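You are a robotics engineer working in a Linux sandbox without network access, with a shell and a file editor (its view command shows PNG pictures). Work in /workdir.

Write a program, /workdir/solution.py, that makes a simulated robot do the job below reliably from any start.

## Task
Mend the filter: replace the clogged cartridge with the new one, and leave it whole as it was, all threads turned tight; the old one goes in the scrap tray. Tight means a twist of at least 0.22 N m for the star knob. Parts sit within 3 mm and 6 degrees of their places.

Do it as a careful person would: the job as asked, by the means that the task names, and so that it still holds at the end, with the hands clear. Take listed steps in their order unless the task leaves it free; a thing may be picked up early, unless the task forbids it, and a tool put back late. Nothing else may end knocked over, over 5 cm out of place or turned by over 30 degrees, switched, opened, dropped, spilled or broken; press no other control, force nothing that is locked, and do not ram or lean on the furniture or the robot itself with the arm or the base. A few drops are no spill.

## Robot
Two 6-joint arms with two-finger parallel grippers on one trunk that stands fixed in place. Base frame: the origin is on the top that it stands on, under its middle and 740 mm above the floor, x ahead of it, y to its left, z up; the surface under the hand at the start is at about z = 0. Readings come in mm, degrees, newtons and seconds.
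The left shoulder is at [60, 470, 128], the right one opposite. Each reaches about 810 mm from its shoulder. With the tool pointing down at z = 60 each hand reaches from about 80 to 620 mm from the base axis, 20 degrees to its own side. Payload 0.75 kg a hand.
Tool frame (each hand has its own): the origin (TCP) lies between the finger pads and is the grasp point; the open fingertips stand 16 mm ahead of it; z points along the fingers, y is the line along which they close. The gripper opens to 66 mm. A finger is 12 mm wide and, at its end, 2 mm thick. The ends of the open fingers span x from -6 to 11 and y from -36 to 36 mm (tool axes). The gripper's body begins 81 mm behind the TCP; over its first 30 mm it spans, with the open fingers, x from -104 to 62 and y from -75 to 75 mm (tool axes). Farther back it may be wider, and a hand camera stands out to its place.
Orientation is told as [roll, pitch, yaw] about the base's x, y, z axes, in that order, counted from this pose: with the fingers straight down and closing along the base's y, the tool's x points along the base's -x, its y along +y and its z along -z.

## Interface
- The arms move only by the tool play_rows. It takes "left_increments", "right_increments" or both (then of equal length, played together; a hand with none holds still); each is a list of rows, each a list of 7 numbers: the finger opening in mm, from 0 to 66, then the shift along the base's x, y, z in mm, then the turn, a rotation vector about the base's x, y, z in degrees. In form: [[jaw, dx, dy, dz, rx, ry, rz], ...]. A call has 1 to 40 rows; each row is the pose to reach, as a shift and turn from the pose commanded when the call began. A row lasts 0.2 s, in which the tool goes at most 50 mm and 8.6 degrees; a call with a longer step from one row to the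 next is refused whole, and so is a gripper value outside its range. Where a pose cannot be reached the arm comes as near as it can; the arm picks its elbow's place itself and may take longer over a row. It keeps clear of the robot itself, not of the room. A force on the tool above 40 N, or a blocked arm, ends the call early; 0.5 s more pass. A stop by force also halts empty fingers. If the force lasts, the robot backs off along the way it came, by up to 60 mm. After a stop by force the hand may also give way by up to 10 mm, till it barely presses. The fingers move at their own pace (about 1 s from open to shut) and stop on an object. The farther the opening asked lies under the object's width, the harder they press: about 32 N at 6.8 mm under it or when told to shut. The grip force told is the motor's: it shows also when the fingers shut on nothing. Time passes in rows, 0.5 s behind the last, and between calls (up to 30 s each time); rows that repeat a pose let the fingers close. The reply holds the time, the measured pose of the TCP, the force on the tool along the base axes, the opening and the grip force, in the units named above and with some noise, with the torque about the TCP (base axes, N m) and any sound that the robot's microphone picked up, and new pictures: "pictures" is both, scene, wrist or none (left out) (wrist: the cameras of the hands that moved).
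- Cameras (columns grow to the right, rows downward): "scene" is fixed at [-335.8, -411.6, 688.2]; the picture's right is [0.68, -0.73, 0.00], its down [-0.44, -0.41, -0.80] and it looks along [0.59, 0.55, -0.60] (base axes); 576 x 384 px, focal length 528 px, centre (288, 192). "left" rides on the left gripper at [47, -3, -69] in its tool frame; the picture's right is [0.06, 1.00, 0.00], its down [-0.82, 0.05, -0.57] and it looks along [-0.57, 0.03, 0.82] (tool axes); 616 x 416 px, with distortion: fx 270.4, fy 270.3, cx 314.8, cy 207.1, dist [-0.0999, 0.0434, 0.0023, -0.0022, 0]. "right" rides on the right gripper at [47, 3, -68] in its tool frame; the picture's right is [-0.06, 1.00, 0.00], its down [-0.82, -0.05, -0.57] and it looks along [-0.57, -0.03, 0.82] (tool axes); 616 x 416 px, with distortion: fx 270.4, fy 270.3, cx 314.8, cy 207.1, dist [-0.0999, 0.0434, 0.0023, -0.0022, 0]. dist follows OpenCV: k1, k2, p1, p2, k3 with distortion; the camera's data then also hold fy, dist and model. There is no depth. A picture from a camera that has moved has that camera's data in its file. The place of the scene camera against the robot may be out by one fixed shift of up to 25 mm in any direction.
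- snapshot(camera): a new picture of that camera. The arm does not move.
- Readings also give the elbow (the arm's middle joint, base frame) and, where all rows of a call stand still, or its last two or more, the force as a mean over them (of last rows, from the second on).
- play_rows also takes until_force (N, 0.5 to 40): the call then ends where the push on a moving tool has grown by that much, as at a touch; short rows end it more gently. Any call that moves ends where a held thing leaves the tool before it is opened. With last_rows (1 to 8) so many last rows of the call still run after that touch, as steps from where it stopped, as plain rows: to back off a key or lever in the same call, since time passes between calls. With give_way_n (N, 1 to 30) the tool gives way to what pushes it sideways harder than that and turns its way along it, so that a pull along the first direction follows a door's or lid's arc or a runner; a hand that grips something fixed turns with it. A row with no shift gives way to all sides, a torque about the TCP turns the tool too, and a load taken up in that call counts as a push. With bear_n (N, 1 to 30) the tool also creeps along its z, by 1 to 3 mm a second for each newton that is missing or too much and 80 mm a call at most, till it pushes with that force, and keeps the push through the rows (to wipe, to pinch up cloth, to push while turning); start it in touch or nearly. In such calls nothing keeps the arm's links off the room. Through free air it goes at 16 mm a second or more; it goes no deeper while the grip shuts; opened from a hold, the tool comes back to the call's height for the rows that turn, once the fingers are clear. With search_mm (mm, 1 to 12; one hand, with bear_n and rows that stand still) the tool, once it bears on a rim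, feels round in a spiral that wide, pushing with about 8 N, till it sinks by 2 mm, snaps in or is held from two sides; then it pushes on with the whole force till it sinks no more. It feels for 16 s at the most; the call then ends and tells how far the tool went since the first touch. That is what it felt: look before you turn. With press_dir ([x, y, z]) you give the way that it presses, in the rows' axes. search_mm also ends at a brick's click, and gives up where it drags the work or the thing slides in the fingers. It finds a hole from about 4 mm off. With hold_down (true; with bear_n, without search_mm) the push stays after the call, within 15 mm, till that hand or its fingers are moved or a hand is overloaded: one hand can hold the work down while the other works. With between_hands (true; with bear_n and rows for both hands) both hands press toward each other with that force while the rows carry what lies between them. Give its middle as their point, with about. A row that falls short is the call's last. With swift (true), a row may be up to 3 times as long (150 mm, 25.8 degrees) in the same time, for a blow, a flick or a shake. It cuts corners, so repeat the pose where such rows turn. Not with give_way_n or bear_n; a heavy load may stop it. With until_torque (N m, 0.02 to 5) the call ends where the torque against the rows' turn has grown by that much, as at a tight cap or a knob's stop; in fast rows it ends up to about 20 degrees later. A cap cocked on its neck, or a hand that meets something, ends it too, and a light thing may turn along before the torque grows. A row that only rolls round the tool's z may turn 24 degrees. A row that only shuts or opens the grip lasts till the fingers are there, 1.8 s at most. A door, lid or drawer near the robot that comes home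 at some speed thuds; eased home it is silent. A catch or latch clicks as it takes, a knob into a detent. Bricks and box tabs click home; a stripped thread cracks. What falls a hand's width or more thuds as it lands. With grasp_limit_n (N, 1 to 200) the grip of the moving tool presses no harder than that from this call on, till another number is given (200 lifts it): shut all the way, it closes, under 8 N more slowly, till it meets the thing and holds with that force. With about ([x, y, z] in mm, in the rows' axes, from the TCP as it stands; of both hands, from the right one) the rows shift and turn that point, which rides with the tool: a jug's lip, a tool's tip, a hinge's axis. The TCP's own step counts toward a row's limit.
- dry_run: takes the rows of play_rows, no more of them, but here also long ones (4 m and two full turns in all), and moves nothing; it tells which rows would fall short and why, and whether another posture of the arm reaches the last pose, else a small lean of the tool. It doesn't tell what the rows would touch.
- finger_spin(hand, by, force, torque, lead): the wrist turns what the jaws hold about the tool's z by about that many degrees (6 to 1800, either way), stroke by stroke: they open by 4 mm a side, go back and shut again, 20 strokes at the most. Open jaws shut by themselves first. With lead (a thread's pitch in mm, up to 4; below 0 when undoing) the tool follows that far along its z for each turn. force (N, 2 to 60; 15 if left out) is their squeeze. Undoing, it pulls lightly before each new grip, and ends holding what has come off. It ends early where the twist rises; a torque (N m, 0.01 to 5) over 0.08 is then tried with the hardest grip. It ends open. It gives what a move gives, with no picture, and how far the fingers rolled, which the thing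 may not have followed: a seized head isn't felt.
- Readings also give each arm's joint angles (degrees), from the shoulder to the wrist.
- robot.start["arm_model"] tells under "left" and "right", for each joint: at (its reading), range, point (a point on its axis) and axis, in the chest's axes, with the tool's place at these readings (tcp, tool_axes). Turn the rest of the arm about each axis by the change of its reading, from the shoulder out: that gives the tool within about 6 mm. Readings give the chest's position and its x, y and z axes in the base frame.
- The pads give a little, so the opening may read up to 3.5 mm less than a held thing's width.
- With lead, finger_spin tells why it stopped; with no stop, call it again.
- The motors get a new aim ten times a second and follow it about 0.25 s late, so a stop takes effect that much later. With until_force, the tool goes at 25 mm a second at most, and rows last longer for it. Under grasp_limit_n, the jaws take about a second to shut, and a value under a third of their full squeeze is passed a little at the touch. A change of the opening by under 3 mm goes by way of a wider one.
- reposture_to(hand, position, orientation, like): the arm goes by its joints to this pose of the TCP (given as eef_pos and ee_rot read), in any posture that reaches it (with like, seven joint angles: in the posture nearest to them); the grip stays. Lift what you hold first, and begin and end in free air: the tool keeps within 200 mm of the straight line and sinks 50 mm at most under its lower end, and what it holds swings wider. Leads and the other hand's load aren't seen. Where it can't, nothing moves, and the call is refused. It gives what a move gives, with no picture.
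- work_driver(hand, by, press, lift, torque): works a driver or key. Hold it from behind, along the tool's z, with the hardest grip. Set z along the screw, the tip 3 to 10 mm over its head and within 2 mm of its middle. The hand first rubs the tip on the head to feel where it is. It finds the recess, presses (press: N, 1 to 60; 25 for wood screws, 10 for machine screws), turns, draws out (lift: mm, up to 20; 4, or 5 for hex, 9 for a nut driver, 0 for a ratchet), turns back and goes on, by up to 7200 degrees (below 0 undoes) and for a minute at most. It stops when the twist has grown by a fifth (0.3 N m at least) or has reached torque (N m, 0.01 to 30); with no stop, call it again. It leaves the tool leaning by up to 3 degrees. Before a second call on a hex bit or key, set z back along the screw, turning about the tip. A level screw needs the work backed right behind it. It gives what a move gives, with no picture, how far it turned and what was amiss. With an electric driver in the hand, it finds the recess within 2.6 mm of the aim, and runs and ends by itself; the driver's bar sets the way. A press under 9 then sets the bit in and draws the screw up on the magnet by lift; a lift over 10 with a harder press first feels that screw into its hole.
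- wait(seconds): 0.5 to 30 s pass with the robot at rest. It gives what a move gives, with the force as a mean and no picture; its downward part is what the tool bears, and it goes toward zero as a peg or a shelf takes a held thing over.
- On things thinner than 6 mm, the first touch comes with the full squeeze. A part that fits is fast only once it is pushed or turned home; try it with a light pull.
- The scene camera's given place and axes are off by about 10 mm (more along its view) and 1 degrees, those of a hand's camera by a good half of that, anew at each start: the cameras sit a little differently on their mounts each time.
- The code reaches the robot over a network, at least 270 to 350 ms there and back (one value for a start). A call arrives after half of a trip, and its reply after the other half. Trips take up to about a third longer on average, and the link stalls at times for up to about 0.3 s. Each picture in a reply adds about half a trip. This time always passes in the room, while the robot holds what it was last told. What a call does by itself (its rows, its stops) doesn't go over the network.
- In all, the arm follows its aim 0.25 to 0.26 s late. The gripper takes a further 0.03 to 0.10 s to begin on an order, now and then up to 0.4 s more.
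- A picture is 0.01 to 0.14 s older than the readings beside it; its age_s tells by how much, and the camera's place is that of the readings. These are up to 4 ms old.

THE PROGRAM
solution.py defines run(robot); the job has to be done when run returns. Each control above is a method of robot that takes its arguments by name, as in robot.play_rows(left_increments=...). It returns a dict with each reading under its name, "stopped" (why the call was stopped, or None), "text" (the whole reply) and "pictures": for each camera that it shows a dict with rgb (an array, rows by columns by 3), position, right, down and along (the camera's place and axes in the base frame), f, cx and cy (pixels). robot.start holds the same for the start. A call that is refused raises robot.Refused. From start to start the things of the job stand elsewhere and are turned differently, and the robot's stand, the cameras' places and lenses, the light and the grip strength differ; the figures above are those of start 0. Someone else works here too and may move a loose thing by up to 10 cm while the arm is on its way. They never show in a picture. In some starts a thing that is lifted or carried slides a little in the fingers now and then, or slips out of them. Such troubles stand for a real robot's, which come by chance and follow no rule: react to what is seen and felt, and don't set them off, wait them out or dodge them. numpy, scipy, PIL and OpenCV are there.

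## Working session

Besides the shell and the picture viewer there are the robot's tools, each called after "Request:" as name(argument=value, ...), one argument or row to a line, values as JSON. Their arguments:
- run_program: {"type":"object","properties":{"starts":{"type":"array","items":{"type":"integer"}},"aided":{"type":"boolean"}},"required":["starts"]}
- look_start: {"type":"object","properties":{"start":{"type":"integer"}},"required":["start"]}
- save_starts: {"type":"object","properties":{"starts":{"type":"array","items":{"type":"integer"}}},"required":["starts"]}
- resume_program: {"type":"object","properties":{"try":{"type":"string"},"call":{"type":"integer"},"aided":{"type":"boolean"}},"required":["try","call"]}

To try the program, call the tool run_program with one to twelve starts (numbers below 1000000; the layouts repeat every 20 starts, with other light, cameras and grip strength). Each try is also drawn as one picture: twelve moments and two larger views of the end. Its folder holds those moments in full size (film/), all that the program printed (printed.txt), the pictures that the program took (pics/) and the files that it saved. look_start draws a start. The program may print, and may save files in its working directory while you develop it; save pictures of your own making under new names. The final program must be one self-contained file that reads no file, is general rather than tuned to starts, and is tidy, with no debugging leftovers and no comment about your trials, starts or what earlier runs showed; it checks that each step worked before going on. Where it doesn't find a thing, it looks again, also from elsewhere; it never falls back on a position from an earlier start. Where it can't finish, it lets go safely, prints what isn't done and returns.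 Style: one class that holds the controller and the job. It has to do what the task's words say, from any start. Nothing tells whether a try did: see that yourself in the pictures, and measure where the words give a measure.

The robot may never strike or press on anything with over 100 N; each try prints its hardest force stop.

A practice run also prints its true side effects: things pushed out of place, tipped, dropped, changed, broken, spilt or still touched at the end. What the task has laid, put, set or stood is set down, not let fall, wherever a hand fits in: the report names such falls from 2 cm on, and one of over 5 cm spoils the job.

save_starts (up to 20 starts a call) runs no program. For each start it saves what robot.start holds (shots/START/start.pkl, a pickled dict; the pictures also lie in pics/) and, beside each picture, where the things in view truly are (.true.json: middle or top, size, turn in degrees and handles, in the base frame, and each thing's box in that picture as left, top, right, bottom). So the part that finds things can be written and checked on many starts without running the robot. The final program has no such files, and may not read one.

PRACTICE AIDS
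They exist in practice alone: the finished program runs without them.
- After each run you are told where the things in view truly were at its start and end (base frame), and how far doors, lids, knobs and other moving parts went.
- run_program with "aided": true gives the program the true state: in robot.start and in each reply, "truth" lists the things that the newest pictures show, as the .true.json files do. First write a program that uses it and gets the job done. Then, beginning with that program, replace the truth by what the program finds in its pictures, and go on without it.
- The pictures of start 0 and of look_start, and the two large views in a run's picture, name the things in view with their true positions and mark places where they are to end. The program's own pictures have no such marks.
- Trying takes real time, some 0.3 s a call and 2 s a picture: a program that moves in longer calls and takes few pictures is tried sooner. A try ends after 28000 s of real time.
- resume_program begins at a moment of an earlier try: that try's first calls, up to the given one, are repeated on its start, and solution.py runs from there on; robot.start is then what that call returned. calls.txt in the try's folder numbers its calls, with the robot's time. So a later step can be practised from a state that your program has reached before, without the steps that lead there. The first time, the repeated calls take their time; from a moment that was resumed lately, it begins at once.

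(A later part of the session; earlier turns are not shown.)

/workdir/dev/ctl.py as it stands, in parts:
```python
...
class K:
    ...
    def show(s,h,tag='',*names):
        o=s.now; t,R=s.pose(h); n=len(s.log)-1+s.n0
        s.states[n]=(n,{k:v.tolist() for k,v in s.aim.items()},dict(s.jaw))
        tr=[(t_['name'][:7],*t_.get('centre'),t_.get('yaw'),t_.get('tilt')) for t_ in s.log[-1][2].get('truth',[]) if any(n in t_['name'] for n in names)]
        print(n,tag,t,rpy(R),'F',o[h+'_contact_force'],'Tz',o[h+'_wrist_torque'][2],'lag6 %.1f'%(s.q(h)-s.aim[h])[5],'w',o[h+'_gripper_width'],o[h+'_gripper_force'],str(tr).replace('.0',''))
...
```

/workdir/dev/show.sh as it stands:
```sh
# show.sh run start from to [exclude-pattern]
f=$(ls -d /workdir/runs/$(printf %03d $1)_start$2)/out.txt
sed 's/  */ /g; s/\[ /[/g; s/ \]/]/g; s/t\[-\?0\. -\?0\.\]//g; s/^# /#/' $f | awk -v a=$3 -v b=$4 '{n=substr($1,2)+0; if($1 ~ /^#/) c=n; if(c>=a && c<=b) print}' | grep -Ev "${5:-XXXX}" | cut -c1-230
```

```bash
cd /workdir/dev; cat > s2.sh <<'E'
sh show.sh $1 $2 $3 $4 "rest\(|persist|set_jaws|close_on|find\(|nudge|${5:-XXXX}" | sed 's/\(go\|align\)(\([a-z]*\),\(\[[^]]*\]\)[^>]*>/\1 \3/; s/(right,\?/(/; s/(left,\?/(/; s/b-\?[0-9]\+//g; s/ Tz [-0-9.]*\( w .*\)/\1/' | cut -c1-170
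E
sh s2.sh 15 2 95 175 'roll|search|align'; sh s2.sh 15 14 140 180 'go\('
```

```text
#95 234s go [246.8 -56.3 175.7] [247.2 -55.8 174.6]t[0.1 0.3] F[-2.6 -6. -2.4] w 56.2
#100 243s right_colour(knob,[248.1 -55. 148.7])
#100 243s right_colour(knob,[248.1 -55. 148.7])
#100 243s right_colour(knob,[248.1 -57.5 148.7])
#100 243s right_colour(knob,[250.6 -57.5 148.7])
#100 243s right_colour(knob,[245.6 -50. 148.7])
#100 243s right_colour(knob,[253.1 -57.5 148.7])
#100 243s right_colour(knob,[246.8 -55.7 149.]t[0.2 -0.1])
#106 255s right_colour(knob,[248.1 -57. 149.])
#106 255s right_colour(knob,[248.1 -57. 149.])
#106 255s right_colour(knob,[248.1 -57. 149.])
#106 255s right_colour(knob,[245.6 -52. 149.])
#106 255s right_colour(knob,[250.6 -57. 149.])
#106 255s right_colour(knob,[245.6 -52. 149.])
#106 255s right_colour(knob,[247.4 -56.5 149.1]t[0.1 -0.1])
#111 266s right_colour(knob,[246.1 -55.3 149.1])
#111 266s right_colour(knob,[246.1 -55.3 149.1])
#111 266s right_colour(knob,[246.1 -55.3 149.1])
#111 266s right_colour(knob,[243.6 -50.3 149.1])
#111 266s right_colour(knob,[246.1 -52.8 149.1])
#111 266s right_colour(knob,[246.1 -52.8 149.1])
#111 266s right_colour(knob,[246.5 -55.7 149.]t[0.1 -0.1])
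#116 276s right_colour(knob,[247.8 -56.9 149.])
#116 276s right_colour(knob,[247.8 -56.9 149.])
#116 276s right_colour(knob,[247.8 -56.9 149.])
#116 276s right_colour(knob,[245.3 -51.9 149.])
#116 276s right_colour(knob,[250.3 -56.9 149.])
#116 276s right_colour(knob,[245.3 -51.9 149.])
#116 276s right_colour(knob,[247.3 -56. 148.9]t[0.1 -0.1])
#121 286s right_colour(knob,[248.6 -57.3 148.9])
#121 286s right_colour(knob,[248.6 -57.3 148.9])
#121 286s right_colour(knob,[248.6 -57.3 148.9])
#121 286s right_colour(knob,[246.1 -52.3 148.9])
#121 286s right_colour(knob,[246.1 -52.3 148.9])
#121 286s right_colour(knob,[246.1 -52.3 148.9])
#121 286s right_colour(knob,[247.3 -56.3 149.1]t[0.1 -0.1])
#126 296s right_colour(knob,[246.1 -55. 149.1])
#126 296s right_colour(knob,[246.1 -55. 149.1])
#126 296s right_colour(knob,[246.1 -55. 149.1])
#126 296s right_colour(knob,[246.1 -52.5 149.1])
#126 296s right_colour(knob,[246.1 -52.5 149.1])
#126 296s right_colour(knob,[246.1 -52.5 149.1])
#126 296s right_colour(knob,[247. -56.1 149.]t[0.2 -0.1])
#131 307s right_colour(knob,[248.2 -57.4 149.])
#131 307s right_colour(knob,[248.2 -57.4 149.])
#131 307s right_colour(knob,[248.2 -57.4 149.])
#131 307s right_colour(knob,[245.7 -52.4 149.])
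#131 307s right_colour(knob,[245.7 -52.4 149.])
#131 307s right_colour(knob,[253.2 -57.4 149.])
#131 307s right_colour(knob,[247.1 -56.2 149.1]t[0.1 -0.1])
#136 317s right_colour(knob,[248.4 -57.4 149.1])
#136 317s right_colour(knob,[248.4 -57.4 149.1])
#136 317s right_colour(knob,[248.4 -57.4 149.1])
#136 317s right_colour(knob,[250.9 -57.4 149.1])
#136 317s right_colour(knob,[245.9 -52.4 149.1])
#136 317s right_colour(knob,[253.4 -57.4 149.1])
#136 317s right_colour(knob,[247.2 -56.2 149.]t[0.1 -0.1])
#140 328s unscrew RAISED RuntimeError it does not come off its thread
#140 328s pick_up RAISED RuntimeError it does not come off its thread
#140 328s park RAISED RuntimeError it does not come off its thread
#140 328s recover()
#141 329s ease() -> [246.7 -55. 175.]t[0.4 0.4] F[0.3 -0.5 -0.4] w 56.0
#143 333s go [246.6 -54.8 205.] [246.9 -54.9 205.9]t[0.5 0.3] F[-1.7 -2.3 -3.3] w 66.0
#143 333s park(knob)
#143 333s pick_up(knob)
#143 333s in_filter(knob)
#144 341s go [238.5 -74. 205.] [238.7 -73.2 204.4]t[-0.2 0.] F[0.4 4.6 -0.4] w 66.0
#145 341s right_colour(filter,[248.7 -53.7 0.])
#145 341s right_colour(filter,[248.7 -49.7 0.])
#145 341s right_colour(filter,[248.7 -53.7 0.])
#145 341s right_colour(filter,[248.7 -53.7 0.])
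#145 341s right_colour(filter,[248.7 -57.7 0.])
#145 341s right_colour(filter,[248.7 -57.7 0.])
#145 341s right_colour(filter,[244.7 -53.7 0.])
#145 341s right_colour(filter,[244.7 -53.7 0.])
#145 341s right_colour(filter,[248.7 -53.7 0.])
#145 341s right_colour(filter,[248.7 -53.7 0.])
#145 341s right_colour(filter,[244.7 -53.7 0.])
#145 341s right_colour(filter,[248.7 -57.7 0.])
#145 341s right_colour(filter,[248.7 -57.7 0.])
#145 341s right_colour(filter,[244.7 -53.7 0.])
#145 341s right_colour(filter,[248.7 -57.7 0.])
#145 341s right_colour(filter,[248.7 -49.7 0.])
#145 341s right_colour(filter,[248.7 -53.7 0.])
#145 341s right_colour(filter,[248.7 -53.7 0.])
#145 341s right_colour(filter,[180.7 -109.7 0.])
#145 341s right_colour(filter,[252.7 54.3 0.])
#145 341s right_colour(filter,[356.7 26.3 0.])
#145 341s right_colour(filter,[252.7 50.3 0.])
#145 341s right_colour(filter,[248.7 62.3 0.])
#145 341s right_colour(filter,[256.7 46.3 0.])
#145 341s right_colour(filter,[252.7 46.3 0.])
#145 341s right_colour(filter,[312.7 -169.7 0.])
#145 341s right_colour(filter,[172.7 -113.7 0.])
#145 341s right_colour(filter,[180.7 -105.7 0.])
#145 341s right_colour(filter,[344.7 42.3 0.])
#145 341s right_colour(filter,[148.7 -93.7 0.])
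#145 341s right_colour(filter,[172.7 -117.7 0.])
#145 341s right_colour(filter,[348.7 -17.7 0.])
#145 341s right_colour(filter,[260.7 58.3 0.])
#145 341s right_colour(filter,[168.7 -117.7 0.])
#145 341s right_colour(filter,[320.7 2.3 0.])
#145 341s right_colour(filter,[320.7 -149.7 0.])
#145 341s right_colour(filter,[180.7 -109.7 0.])
#145 341s right_colour(filter,[184.7 -109.7 0.])
#145 341s right_colour(filter,[252.7 50.3 0.])
#145 341s right_colour(filter,[252.7 58.3 0.])
#145 341s right_colour(filter,[200.7 -113.7 0.])
#145 341s right_colour(filter,[276.7 -121.7 0.])
#145 341s right_colour(filter,[356.7 26.3 0.])
#145 341s right_colour(filter,[172.7 -121.7 0.])
#145 341s right_colour(filter,[176.7 -93.7 0.])
#145 341s right_colour(filter,[356.7 26.3 0.])
#145 341s right_colour(filter,[288.7 10.3 0.])
#145 341s right_colour(filter,[360.7 22.3 0.])
#145 341s right_colour(filter,[184.7 -109.7 0.])
#145 341s right_colour(filter,[360.7 54.3 0.])
#145 341s right_colour(filter,[168.7 -117.7 0.])
#145 341s right_colour(filter,[180.7 -109.7 0.])
#145 341s right_colour(filter,[248.7 50.3 0.])
#145 341s right_colour(filter,[240.7 46.3 0.])
#145 341s right_colour(filter,[176.7 -121.7 0.])
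#145 341s right_colour(filter,[260.7 14.3 0.])
#145 341s right_colour(filter,[256.7 54.3 0.])
#145 341s right_colour(filter,[248.7 50.3 0.])
#145 341s right_colour(filter,[260.7 54.3 0.])
#145 341s right_colour(filter,[292.7 -173.7 0.])
#145 341s right_colour(filter,[136.7 62.3 0.])
#145 341s right_colour(filter,[180.7 -121.7 0.])
#145 341s right_colour(filter,[132.7 -53.7 0.])
#145 341s right_colour(filter,[184.7 -125.7 0.])
#145 341s right_colour(filter,[312.7 -125.7 0.])
#145 341s right_colour(filter,[176.7 -109.7 0.])
#145 341s right_colour(filter,[304.7 -121.7 0.])
#145 341s right_colour(filter,[360.7 -105.7 0.])
#145 341s right_colour(filter,[252.7 62.3 0.])
#145 341s right_colour(filter,[292.7 -157.7 0.])
#145 341s right_colour(filter,[340.7 -113.7 0.])
#145 341s right_colour(filter,[180.7 -105.7 0.])
#145 341s right_colour(filter,[280.7 -109.7 0.])
#145 341s right_colour(filter,[252.7 50.3 0.])
#145 341s right_colour(filter,[348.7 -17.7 0.])
#145 341s right_colour(filter,[352.7 -125.7 0.])
#145 341s right_colour(filter,[348.7 14.3 0.])
#145 341s right_colour(filter,[356.7 -21.7 0.])
#145 341s right_colour(filter,[176.7 -85.7 0.])
#145 341s right_colour(filter,[304.7 -137.7 0.])
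#145 341s right_colour(filter,[352.7 22.3 0.])
#145 341s right_colour(filter,[260.7 14.3 0.])
#145 341s right_colour(filter,[352.7 22.3 0.])
#145 341s right_colour(filter,[308.7 2.3 0.])
#145 341s right_colour(filter,[304.7 -173.7 0.])
#145 341s right_colour(filter,[176.7 -113.7 0.])
#145 341s right_colour(filter,[260.7 -173.7 0.])
#145 341s right_colour(filter,[304.7 -153.7 0.])
#145 341s right_colour(filter,[300.7 -109.7 0.])
#145 341s right_colour(filter,[180.7 -93.7 0.])
#145 341s right_colour(filter,[300.7 -161.7 0.])
#145 341s right_colour(filter,[172.7 -89.7 0.])
#145 341s right_colour(filter,[356.7 -17.7 0.])
#145 341s right_colour(filter,[356.7 26.3 0.])
#145 341s right_colour(filter,[260.7 -173.7 0.])
#145 341s right_colour(filter,[324.7 -169.7 0.])
#145 341s right_colour(filter,[316.7 -41.7 0.])
#145 341s right_colour(filter,[280.7 -137.7 0.])
#145 341s right_colour(filter,[308.7 -161.7 0.])
#145 341s right_colour(filter,[208.7 -169.7 0.])
#145 341s right_colour(filter,[276.7 -125.7 0.])
#145 341s right_colour(filter,[352.7 -17.7 0.])
#145 341s right_colour(filter,[140.7 58.3 0.])
#145 341s right_colour(filter,[316.7 -137.7 0.])
#145 341s right_colour(filter,[268.7 -133.7 0.])
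#145 341s right_colour(filter,[168.7 -53.7 0.])
#145 341s right_colour(filter,[332.7 -17.7 0.])
#145 341s right_colour(filter,[304.7 -125.7 0.])
#145 341s right_colour(filter,[164.7 -45.7 0.])
#145 341s right_colour(filter,[196.7 -21.7 0.])
#145 341s right_colour(filter,[340.7 -1.7 0.])
#145 341s right_colour(filter,[312.7 -57.7 0.])
#145 341s right_colour(filter,[352.7 50.3 0.])
#145 341s right_colour(filter,[352.7 -25.7 0.])
#145 341s right_colour(filter,[280.7 -173.7 0.])
#145 341s right_colour(filter,[360.7 26.3 0.])
#145 341s right_colour(filter,[280.7 -165.7 0.])
#145 341s right_colour(filter,[176.7 -89.7 0.])
#145 341s right_colour(filter,[276.7 -125.7 0.])
#145 341s right_colour(filter,[140.7 -73.7 0.])
#145 341s right_colour(filter,[352.7 -25.7 0.])
#145 341s right_colour(filter,[156.7 38.3 0.])
#145 341s right_colour(filter,[352.7 22.3 0.])
#145 341s right_colour(filter,[136.7 18.3 0.])
#145 341s right_colour(filter,[356.7 -61.7 0.])
#145 341s right_colour(filter,[304.7 -85.7 0.])
#145 341s right_colour(filter,[312.7 -49.7 0.])
#145 341s right_colour(filter,[132.7 -57.7 0.])
#145 341s right_colour(filter,[140.7 6.3 0.])
#145 341s right_colour(filter,[128.7 58.3 0.])
#145 341s right_colour(filter,[348.7 -17.7 0.])
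#145 341s right_colour(filter,[280.7 -129.7 0.])
#145 341s right_colour(filter,[340.7 -29.7 0.])
#145 341s right_colour(filter,[136.7 46.3 0.])
#145 341s right_colour(filter,[176.7 -85.7 0.])
#145 341s right_colour(filter,[272.7 -165.7 0.])
#145 341s right_colour(filter,[272.7 -125.7 0.])
#145 341s right_colour(filter,[268.7 -129.7 0.])
#145 341s right_colour(filter,[348.7 -49.7 0.])
#145 341s right_colour(filter,[172.7 -89.7 0.])
#145 341s right_colour(filter,[188.7 34.3 0.])
#145 341s right_colour(filter,[172.7 -77.7 0.])
#145 341s right_colour(filter,[144.7 22.3 0.])
#145 341s right_colour(filter,[252.7 58.3 0.])
#145 341s right_colour(filter,[360.7 42.3 0.])
#145 341s right_colour(filter,[324.7 -89.7 0.])
#145 341s right_colour(filter,[184.7 42.3 0.])
#145 341s right_colour(filter,[128.7 42.3 0.])
#145 341s right_colour(filter,[136.7 10.3 0.])
#145 341s right_colour(filter,[284.7 -149.7 0.])
#145 341s right_colour(filter,[156.7 -77.7 0.])
#145 341s right_colour(filter,[192.7 18.3 0.])
#145 341s right_colour(filter,[276.7 -141.7 0.])
#145 341s right_colour(filter,[156.7 -29.7 0.])
#145 341s right_colour(filter,[276.7 -109.7 0.])
#145 341s right_colour(filter,[148.7 -93.7 0.])
#145 341s right_colour(filter,[136.7 46.3 0.])
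#145 341s right_colour(filter,[320.7 -93.7 0.])
#145 341s right_colour(filter,[132.7 10.3 0.])
#145 341s right_colour(filter,[180.7 -5.7 0.])
#145 341s right_colour(filter,[132.7 -1.7 0.])
#145 341s right_colour(filter,[136.7 22.3 0.])
#145 341s right_colour(filter,[246.9 -55.7 0.3]t[0.1 0.])
#145 341s right_colour(filter,[248.7 -57.7 0.])
#145 341s right_colour(filter,[248.7 -57.7 0.])
#145 341s right_colour(filter,[244.7 -65.7 0.])
#145 341s right_colour(filter,[244.7 -57.7 0.])
#145 341s right_colour(filter,[248.7 -57.7 0.])
#145 341s right_colour(filter,[248.7 -57.7 0.])
#145 341s right_colour(filter,[244.7 -61.7 0.])
#145 341s right_colour(filter,[248.7 -57.7 0.])
#145 341s right_colour(filter,[248.7 -57.7 0.])
#145 341s right_colour(filter,[252.7 -73.7 0.])
#145 341s right_colour(filter,[248.7 -57.7 0.])
#145 341s right_colour(filter,[244.7 -57.7 0.])
#145 341s right_colour(filter,[248.7 -57.7 0.])
#145 341s right_colour(filter,[248.7 -57.7 0.])
#145 341s right_colour(filter,[248.7 -57.7 0.])
#145 341s right_colour(filter,[256.7 58.3 0.])
#145 341s right_colour(filter,[252.7 50.3 0.])
#145 341s right_colour(filter,[260.7 58.3 0.])
#145 341s right_colour(filter,[248.7 -53.7 0.])
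#145 341s right_colour(filter,[244.7 -57.7 0.])
#145 341s right_colour(filter,[260.7 58.3 0.])
#145 341s right_colour(filter,[256.7 50.3 0.])
#145 341s right_colour(filter,[256.7 50.3 0.])
#145 341s right_colour(filter,[244.7 -57.7 0.])
#145 341s right_colour(filter,[256.7 46.3 0.])
#145 341s right_colour(filter,[256.7 50.3 0.])
#145 341s right_colour(filter,[360.7 22.3 0.])
#145 341s right_colour(filter,[180.7 -105.7 0.])
#145 341s right_colour(filter,[184.7 -121.7 0.])
#145 341s right_colour(filter,[244.7 54.3 0.])
#145 341s right_colour(filter,[356.7 -17.7 0.])
#145 341s right_colour(filter,[308.7 -157.7 0.])
#145 341s right_colour(filter,[180.7 -109.7 0.])
#145 341s right_colour(filter,[256.7 62.3 0.])
#145 341s right_colour(filter,[348.7 62.3 0.])
#145 341s right_colour(filter,[352.7 -17.7 0.])
#145 341s right_colour(filter,[312.7 -125.7 0.])
#145 341s right_colour(filter,[172.7 -121.7 0.])
#145 341s right_colour(filter,[316.7 -153.7 0.])
#145 341s right_colour(filter,[300.7 6.3 0.])
#145 341s right_colour(filter,[320.7 -113.7 0.])
#145 341s right_colour(filter,[260.7 58.3 0.])
#145 341s right_colour(filter,[196.7 -117.7 0.])
#145 341s right_colour(filter,[168.7 -117.7 0.])
#145 341s right_colour(filter,[244.7 -129.7 0.])
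#145 341s right_colour(filter,[140.7 -173.7 0.])
#145 341s right_colour(filter,[312.7 -169.7 0.])
#145 341s right_colour(filter,[352.7 54.3 0.])
#145 341s right_colour(filter,[172.7 -117.7 0.])
#145 341s right_colour(filter,[128.7 -57.7 0.])
#145 341s right_colour(filter,[248.7 50.3 0.])
#145 341s right_colour(filter,[356.7 -17.7 0.])
#145 341s right_colour(filter,[300.7 -153.7 0.])
#145 341s right_colour(filter,[176.7 -105.7 0.])
#145 341s right_colour(filter,[340.7 2.3 0.])
#145 341s right_colour(filter,[356.7 62.3 0.])
#145 341s right_colour(filter,[176.7 -117.7 0.])
#145 341s right_colour(filter,[320.7 -113.7 0.])
#145 341s right_colour(filter,[240.7 30.3 0.])
#145 341s right_colour(filter,[260.7 54.3 0.])
#145 341s right_colour(filter,[304.7 -145.7 0.])
#145 341s right_colour(filter,[164.7 -73.7 0.])
#145 341s right_colour(filter,[252.7 46.3 0.])
#145 341s right_colour(filter,[136.7 62.3 0.])
#145 341s right_colour(filter,[132.7 -53.7 0.])
#145 341s right_colour(filter,[132.7 -149.7 0.])
#145 341s right_colour(filter,[208.7 -149.7 0.])
#145 341s right_colour(filter,[128.7 -57.7 0.])
#145 341s right_colour(filter,[208.7 -117.7 0.])
#145 341s right_colour(filter,[320.7 34.3 0.])
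#145 341s right_colour(filter,[288.7 -161.7 0.])
#145 341s right_colour(filter,[180.7 -125.7 0.])
#145 341s right_colour(filter,[188.7 -109.7 0.])
#145 341s right_colour(filter,[320.7 -105.7 0.])
#145 341s right_colour(filter,[336.7 -49.7 0.])
#145 341s right_colour(filter,[320.7 42.3 0.])
#145 341s right_colour(filter,[304.7 -93.7 0.])
#145 341s right_colour(filter,[320.7 -57.7 0.])
< truncated lines 310-5089 >
...5.3 -120.3 0.])
#169 389s right_colour(tray,[413.3 -236.3 0.])
#169 389s right_colour(tray,[357.3 -116.3 0.])
#169 389s right_colour(tray,[569.3 -172.3 0.])
#169 389s right_colour(tray,[409.3 -132.3 0.])
#169 389s right_colour(tray,[617.3 -260.3 0.])
#169 389s right_colour(tray,[661.3 -132.3 0.])
#169 389s right_colour(tray,[357.3 -84.3 0.])
#169 389s right_colour(tray,[653.3 -252.3 0.])
#169 389s right_colour(tray,[701.3 -248.3 0.])
#169 389s right_colour(tray,[369.3 -132.3 0.])
#169 389s right_colour(tray,[501.3 -84.3 0.])
#169 389s right_colour(tray,[457.3 -408.3 0.])
#169 389s right_colour(tray,[709.3 -268.3 0.])
#169 389s right_colour(tray,[345.3 -124.3 0.])
#169 389s right_colour(tray,[661.3 -108.3 0.])
#169 389s right_colour(tray,[681.3 -248.3 0.])
#169 389s right_colour(tray,[405.3 -372.3 0.])
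#169 389s right_colour(tray,[597.3 -204.3 0.])
#169 389s right_colour(tray,[585.3 -320.3 0.])
#169 389s right_colour(tray,[637.3 -96.3 0.])
#169 389s right_colour(tray,[353.3 -104.3 0.])
#169 389s right_colour(tray,[685.3 -448.3 0.])
#169 389s right_colour(tray,[561.3 -372.3 0.])
#169 389s right_colour(tray,[361.3 -432.3 0.])
#169 389s right_colour(tray,[345.3 -128.3 0.])
#169 389s right_colour(tray,[353.3 -148.3 0.])
#169 389s right_colour(tray,[637.3 -320.3 0.])
#169 389s right_colour(tray,[481.3 -160.3 0.])
#169 389s right_colour(tray,[473.3 -116.3 0.])
#169 389s right_colour(tray,[681.3 -316.3 0.])
#169 389s right_colour(tray,[577.3 -404.3 0.])
#169 389s right_colour(tray,[337.3 -136.3 0.])
#169 389s right_colour(tray,[557.3 -396.3 0.])
#169 389s right_colour(tray,[661.3 -128.3 0.])
#169 389s right_colour(tray,[385.3 -100.3 0.])
#169 389s right_colour(tray,[609.3 -156.3 0.])
#169 389s right_colour(tray,[685.3 -396.3 0.])
#169 389s right_colour(tray,[577.3 -284.3 0.])
#169 389s right_colour(tray,[701.3 -420.3 0.])
#169 389s right_colour(tray,[649.3 -100.3 0.])
#169 389s right_colour(tray,[381.3 -144.3 0.])
#169 389s right_colour(tray,[725.3 -320.3 0.])
#169 389s right_colour(tray,[473.3 -296.3 0.])
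#169 389s right_colour(tray,[533.3 -436.3 0.])
#169 389s right_colour(tray,[537.3 -288.3 0.])
#169 389s right_colour(tray,[609.3 -348.3 0.])
#169 389s right_colour(tray,[409.3 -432.3 0.])
#169 389s right_colour(tray,[489.3 -152.3 0.])
#169 389s right_colour(tray,[489.3 -292.3 0.])
#169 389s right_colour(tray,[697.3 -380.3 0.])
#169 389s right_colour(tray,[633.3 -168.3 0.])
#169 389s right_colour(tray,[649.3 -192.3 0.])
#169 389s right_colour(tray,[625.3 -232.3 0.])
#169 389s right_colour(tray,[485.3 -420.3 0.])
#169 389s right_colour(tray,[481.3 -408.3 0.])
#169 389s right_colour(tray,[345.3 -96.3 0.])
#169 389s right_colour(tray,[573.3 -444.3 0.])
#169 389s right_colour(tray,[629.3 -332.3 0.])
#169 389s right_colour(tray,[629.3 -416.3 0.])
#169 389s right_colour(tray,[553.3 -228.3 0.])
#169 389s right_colour(tray,[653.3 -240.3 0.])
#169 389s right_colour(tray,[505.3 -376.3 0.])
#169 389s right_colour(tray,[721.3 -156.3 0.])
#169 389s right_colour(tray,[593.3 -264.3 0.])
#169 389s right_colour(tray,[657.3 -216.3 0.])
#169 389s right_colour(tray,[525.3 -260.3 0.])
#169 389s right_colour(tray,[677.3 -316.3 0.])
#169 389s right_colour(tray,[421.3 -128.3 0.])
#169 389s right_colour(tray,[725.3 -280.3 0.])
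#169 389s right_colour(tray,[565.3 -232.3 0.])
#169 389s right_colour(tray,[385.3 -140.3 0.])
#169 389s right_colour(tray,[333.3 -104.3 0.])
#169 389s right_colour(tray,[717.3 -448.3 0.])
#169 389s right_colour(tray,[461.3 -260.3 0.])
#169 389s right_colour(tray,[473.3 -440.3 0.])
#169 389s right_colour(tray,[633.3 -400.3 0.])
#169 389s right_colour(tray,[493.3 -156.3 0.])
#169 389s right_colour(tray,[473.3 -392.3 0.])
#169 389s right_colour(tray,[337.3 -108.3 0.])
#169 389s right_colour(tray,[593.3 -444.3 0.])
#169 389s right_colour(tray,[417.3 -76.3 0.])
#169 389s right_colour(tray,[613.3 -164.3 0.])
#169 389s right_colour(tray,[389.3 -148.3 0.])
#169 389s right_colour(tray,[653.3 -196.3 0.])
#169 389s right_colour(tray,[713.3 -272.3 0.])
#169 389s right_colour(tray,[461.3 -116.3 0.])
#169 389s right_colour(tray,[345.3 -124.3 0.])
#169 389s right_colour(tray,[445.3 -252.3 0.])
#169 389s right_colour(tray,[545.3 -316.3 0.])
#169 389s right_colour(tray,[429.3 -184.3 0.])
#169 389s right_colour(tray,[481.3 -340.3 0.])
#169 389s right_colour(tray,[569.3 -328.3 0.])
#169 389s right_colour(tray,[589.3 -280.3 0.])
#169 389s right_colour(tray,[481.3 -304.3 0.])
#169 389s right_colour(tray,[561.3 -96.3 0.])
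#169 389s right_colour(tray,[597.3 -224.3 0.])
#169 389s right_colour(tray,[561.3 -276.3 0.])
#169 389s right_colour(tray,[665.3 -132.3 0.])
#169 389s right_colour(tray,[569.3 -208.3 0.])
#169 389s right_colour(tray,[641.3 -92.3 0.])
#169 389s right_colour(tray,[721.3 -444.3 0.])
#169 389s right_colour(tray,[365.3 -100.3 0.])
#169 389s right_colour(tray,[477.3 -344.3 0.])
#169 389s right_colour(tray,[653.3 -404.3 0.])
#169 389s right_colour(tray,[549.3 -168.3 0.])
#169 389s right_colour(tray,[417.3 -376.3 0.])
#169 389s right_colour(tray,[621.3 -128.3 0.])
#169 389s right_colour(tray,[661.3 -92.3 0.])
#169 389s right_colour(tray,[333.3 -140.3 0.])
#169 389s right_colour(tray,[397.3 -156.3 0.])
#169 389s right_colour(tray,[569.3 -180.3 0.])
#169 389s right_colour(tray,[541.3 -312.3 0.])
#169 389s right_colour(tray,[569.3 -372.3 0.])
#169 389s right_colour(tray,[657.3 -356.3 0.])
#169 389s right_colour(tray,[549.3 -352.3 0.])
#169 389s right_colour(tray,[377.3 -440.3 0.])
#169 389s right_colour(tray,[701.3 -260.3 0.])
#169 389s right_colour(tray,[361.3 -100.3 0.])
#169 389s right_colour(tray,[657.3 -380.3 0.])
#169 389s right_colour(tray,[473.3 -384.3 0.])
#169 389s right_colour(tray,[689.3 -384.3 0.])
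#169 389s right_colour(tray,[409.3 -252.3 0.])
#169 389s right_colour(tray,[429.3 -124.3 0.])
#169 389s right_colour(tray,[477.3 -224.3 0.])
#169 389s right_colour(tray,[649.3 -372.3 0.])
#169 389s right_colour(tray,[593.3 -440.3 0.])
#169 389s right_colour(tray,[473.3 -196.3 0.])
#169 389s right_colour(tray,[517.3 -284.3 0.])
#169 389s right_colour(tray,[473.3 -224.3 0.])
#169 389s right_colour(tray,[357.3 -124.3 0.])
#169 389s right_colour(tray,[521.3 -384.3 0.])
#169 389s right_colour(tray,[417.3 -424.3 0.])
#169 389s right_colour(tray,[493.3 -332.3 0.])
#169 389s right_colour(tray,[361.3 -80.3 0.])
#169 389s right_colour(tray,[537.3 -344.3 0.])
#169 389s right_colour(tray,[613.3 -152.3 0.])
#169 389s right_colour(tray,[541.3 -344.3 0.])
#169 389s right_colour(tray,[545.3 -212.3 0.])
#169 389s right_colour(tray,[573.3 -232.3 0.])
#169 389s right_colour(tray,[565.3 -264.3 0.])
#169 389s right_colour(tray,[645.3 -428.3 0.])
#169 389s right_colour(tray,[557.3 -376.3 0.])
#169 389s right_colour(tray,[473.3 -104.3 0.])
#169 389s right_colour(tray,[569.3 -248.3 0.])
#169 389s right_colour(tray,[653.3 -284.3 0.])
#169 389s right_colour(tray,[469.3 -328.3 0.])
#169 389s right_colour(tray,[413.3 -192.3 0.])
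#169 389s right_colour(tray,[553.3 -380.3 0.])
#169 389s right_colour(tray,[465.3 -376.3 0.])
#169 389s right_colour(tray,[685.3 -80.3 0.])
#169 389s right_colour(tray,[513.3 -404.3 0.])
#169 389s right_colour(tray,[501.3 -60.3 0.])
#169 389s right_colour(tray,[581.3 -208.3 0.])
#169 389s right_colour(tray,[473.3 -404.3 0.])
#169 389s right_colour(tray,[649.3 -104.3 0.])
#169 389s right_colour(tray,[333.3 -132.3 0.])
#169 389s right_colour(tray,[701.3 -188.3 0.])
#169 389s right_colour(tray,[417.3 -360.3 0.])
#169 389s right_colour(tray,[633.3 -100.3 0.])
#169 389s right_colour(tray,[653.3 -420.3 0.])
#169 389s right_colour(tray,[349.3 -420.3 0.])
#169 389s right_colour(tray,[653.3 -356.3 0.])
#169 389s right_colour(tray,[689.3 -316.3 0.])
#169 389s right_colour(tray,[513.3 -432.3 0.])
#169 389s right_colour(tray,[653.3 -308.3 0.])
#169 389s right_colour(tray,[381.3 -252.3 0.])
#169 389s right_colour(tray,[525.3 -172.3 0.])
#169 389s right_colour(tray,[433.3 -80.3 0.])
#169 389s right_colour(tray,[581.3 -344.3 0.])
#169 389s right_colour(tray,[613.3 -360.3 0.])
#169 389s right_colour(tray,[493.3 -272.3 0.])
#169 389s right_colour(tray,[565.3 -412.3 0.])
#169 389s right_colour(tray,[713.3 -176.3 0.])
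#169 389s right_colour(tray,[501.3 -440.3 0.])
#169 389s right_colour(tray,[401.3 -308.3 0.])
#169 389s right_colour(tray,[333.3 -152.3 0.])
#169 389s right_colour(tray,[713.3 -320.3 0.])
#169 389s right_colour(tray,[681.3 -408.3 0.])
#169 389s right_colour(tray,[489.3 -148.3 0.])
#169 389s right_colour(tray,[729.3 -152.3 0.])
#169 389s right_colour(tray,[457.3 -228.3 0.])
#169 389s right_colour(tray,[341.3 -400.3 0.])
#169 389s right_colour(tray,[561.3 -192.3 0.])
#169 389s right_colour(tray,[461.3 -444.3 0.])
#169 389s right_colour(tray,[353.3 -148.3 0.])
#169 389s right_colour(tray,[585.3 -448.3 0.])
#169 389s right_colour(tray,[417.3 -148.3 0.])
#169 389s right_colour(tray,[581.3 -444.3 0.])
#169 389s right_colour(tray,[729.3 -292.3 0.])
#169 389s right_colour(tray,[373.3 -132.3 0.])
#169 389s right_colour(tray,[573.3 -300.3 0.])
#169 389s right_colour(tray,[517.3 -248.3 0.])
#169 389s right_colour(tray,[641.3 -380.3 0.])
#169 389s right_colour(tray,[401.3 -316.3 0.])
#169 389s right_colour(tray,[453.3 -304.3 0.])
#169 389s right_colour(tray,[589.3 -312.3 0.])
#169 389s right_colour(tray,[425.3 -324.3 0.])
#169 389s right_colour(tray,[617.3 -176.3 0.])
#169 389s right_colour(tray,[461.3 -56.3 0.])
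#169 389s right_colour(tray,[465.3 -352.3 0.])
#169 389s right_colour(tray,[409.3 -88.3 0.])
#169 389s right_colour(tray,[345.3 -236.3 0.])
#169 389s right_colour(tray,[405.3 -224.3 0.])
#169 389s right_colour(tray,[341.3 -148.3 0.])
#169 389s right_colour(tray,[581.3 -288.3 0.])
#169 389s right_colour(tray,[565.3 -176.3 0.])
#169 389s right_colour(tray,[557.3 -188.3 0.])
#169 389s right_colour(tray,[409.3 -288.3 0.])
#169 389s right_colour(tray,[477.3 -160.3 0.])
#169 389s right_colour(tray,[661.3 -356.3 0.])
#169 389s right_colour(tray,[373.3 -156.3 0.])
#169 389s right_colour(tray,[485.3 -148.3 0.])
#169 389s right_colour(tray,[497.3 -128.3 0.])
#169 389s right_colour(tray,[405.3 -280.3 0.])
#169 389s right_colour(tray,[441.3 -108.3 0.])
#169 389s right_colour(tray,[565.3 -356.3 0.])
#169 389s right_colour(tray,[521.3 -444.3 0.])
#169 389s right_colour(tray,[409.3 -348.3 0.])
#169 389s right_colour(tray,[569.3 -312.3 0.])
#169 389s right_colour(tray,[509.3 -268.3 0.])
#169 389s right_colour(tray,[457.3 -60.3 0.])
#169 389s right_colour(tray,[557.3 -244.3 0.])
#169 389s right_colour(tray,[657.3 -420.3 0.])
#169 389s right_colour(tray,[393.3 -292.3 0.])
#169 389s right_colour(tray,[529.3 -136.3 0.])
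#169 389s right_colour(tray,[337.3 -304.3 0.])
#169 389s right_colour(tray,[705.3 -280.3 0.])
#169 389s right_colour(tray,[453.3 -324.3 0.])
#169 389s right_colour(tray,[441.3 -172.3 0.])
#169 389s right_colour(tray,[497.3 -316.3 0.])
#169 389s right_colour(tray,[429.3 -64.3 0.])
#169 389s right_colour(tray,[553.3 -128.3 0.])
#169 389s right_colour(tray,[517.3 -208.3 0.])
#169 389s right_colour(tray,[561.3 -192.3 0.])
#169 389s right_colour(tray,[409.3 -344.3 0.])
#169 389s right_colour(tray,[469.3 -224.3 0.])
#169 389s right_colour(tray,[361.3 -392.3 0.])
#169 389s right_colour(tray,[493.3 -152.3 0.])
#169 389s right_colour(tray,[349.3 -256.3 0.])
#169 389s right_colour(tray,[465.3 -76.3 0.])
#169 389s right_colour(tray,[545.3 -84.3 0.])
#169 389s right_colour(tray,[521.3 -332.3 0.])
#169 389s right_colour(tray,[561.3 -172.3 0.])
#169 389s right_colour(tray,[397.3 -280.3 0.])
#169 389s right_colour(tray,[537.3 -192.3 0.])
#169 389s right_colour(tray,[457.3 -212.3 0.])
#169 389s right_colour(tray,[441.3 -180.3 0.])
#169 389s right_colour(tray,[569.3 -196.3 0.])
#169 389s right_colour(tray,[709.3 -384.3 0.])
#169 389s right_colour(tray,[437.3 -384.3 0.])
#169 389s right_colour(tray,[409.3 -292.3 0.])
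#169 389s right_colour(tray,[581.3 -332.3 0.])
#169 389s right_colour(tray,[537.3 -124.3 0.])
#169 389s right_colour(tray,[569.3 -100.3 0.])
#169 389s right_colour(tray,[425.3 -120.3 0.])
#169 389s right_colour(tray,[721.3 -252.3 0.])
#169 389s right_colour(tray,[437.3 -288.3 0.])
#169 389s right_colour(tray,[425.3 -272.3 0.])
#169 389s right_colour(tray,[545.3 -120.3 0.])
#169 389s right_colour(tray,[353.3 -144.3 0.])
#169 389s right_colour(tray,[425.3 -120.3 0.])
#169 389s right_colour(tray,[353.3 -368.3 0.])
#169 389s right_colour(tray,[501.3 -412.3 0.])
#169 389s right_colour(tray,[393.3 -324.3 0.])
#169 389s right_colour(tray,[577.3 -444.3 0.])
#169 389s right_colour(tray,[409.3 -280.3 0.])
#169 389s right_colour(tray,[573.3 -260.3 0.])
#169 389s right_colour(tray,[401.3 -292.3 0.])
#169 389s right_colour(tray,[669.3 -428.3 0.])
#169 389s right_colour(tray,[461.3 -208.3 0.])
#169 389s right_colour(tray,[361.3 -232.3 0.])
#169 389s right_colour(tray,[337.3 -384.3 0.])
#169 389s right_colour(tray,[561.3 -380.3 0.])
#169 389s right_colour(tray,[405.3 -300.3 0.])
#169 389s right_colour(tray,[421.3 -72.3 0.])
#169 389s right_colour(tray,[569.3 -104.3 0.])
#169 389s right_colour(tray,[369.3 -308.3 0.])
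#169 389s right_colour(tray,[393.3 -300.3 0.])
#169 389s right_colour(tray,[629.3 -140.3 0.])
#169 389s right_colour(tray,[397.3 -276.3 0.])
#169 389s right_colour(tray,[645.3 -196.3 0.])
#169 389s right_colour(tray,[493.3 -56.3 0.])
#169 389s right_colour(tray,[705.3 -280.3 0.])
#169 389s right_colour(tray,[409.3 -388.3 0.])
#169 389s right_colour(tray,[705.3 -196.3 0.])
#169 389s right_colour(tray,[405.3 -380.3 0.])
#169 389s right_colour(tray,[493.3 -112.3 0.])
#169 389s right_colour(tray,[481.3 -124.3 0.])
#169 389s right_colour(tray,[413.3 -208.3 0.])
#169 389s right_colour(tray,[393.3 -328.3 0.])
#169 389s right_colour(tray,[421.3 -76.3 0.])
#169 389s right_colour(tray,[477.3 -280.3 0.])
#169 389s right_colour(tray,[473.3 -236.3 0.])
#169 389s right_colour(tray,[361.3 -264.3 0.])
#169 389s right_colour(tray,[469.3 -216.3 0.])
#169 389s right_colour(tray,[413.3 -144.3 0.])
#169 389s right_colour(tray,[529.3 -112.3 0.])
#169 389s right_colour(tray,[421.3 -188.3 0.])
#169 389s right_colour(tray,[465.3 -284.3 0.])
#169 389s right_colour(tray,[569.3 -80.3 0.])
#169 389s right_colour(tray,[353.3 -224.3 0.])
#169 389s right_colour(tray,[373.3 -284.3 0.])
#169 389s right_colour(tray,[381.3 -240.3 0.])
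#169 389s right_colour(tray,[717.3 -280.3 0.])
#169 389s right_colour(tray,[657.3 -152.3 0.])
#169 389s right_colour(tray,[693.3 -160.3 0.])
#169 389s right_colour(tray,[513.3 -88.3 0.])
#169 389s right_colour(tray,[389.3 -352.3 0.])
#169 389s right_colour(tray,[721.3 -384.3 0.])
#169 389s right_colour(tray,[670.7 -94.7 1.5]t[-0. -0.1])
#169 389s search(tray,[531.3 -250.3 0.],200) -> (0.12,[670.7 -94.7 1.5]t[-0. -0.1])
#169 389s find RAISED LookupError the tray is not to be found
#169 389s scrap RAISED LookupError the tray is not to be found
#169 389s recover()
#170 392s ease() -> [280.2 471.3 295.7]t[-0.8 -0.3] F[-1.3 -1.1 -2.] w 66.0
#173 396s recover()
#174 397s ease() -> [475.6 -277.4 298.8]t[0.2 -0.1] F[5.3 2.6 2.9] w 66.0
```

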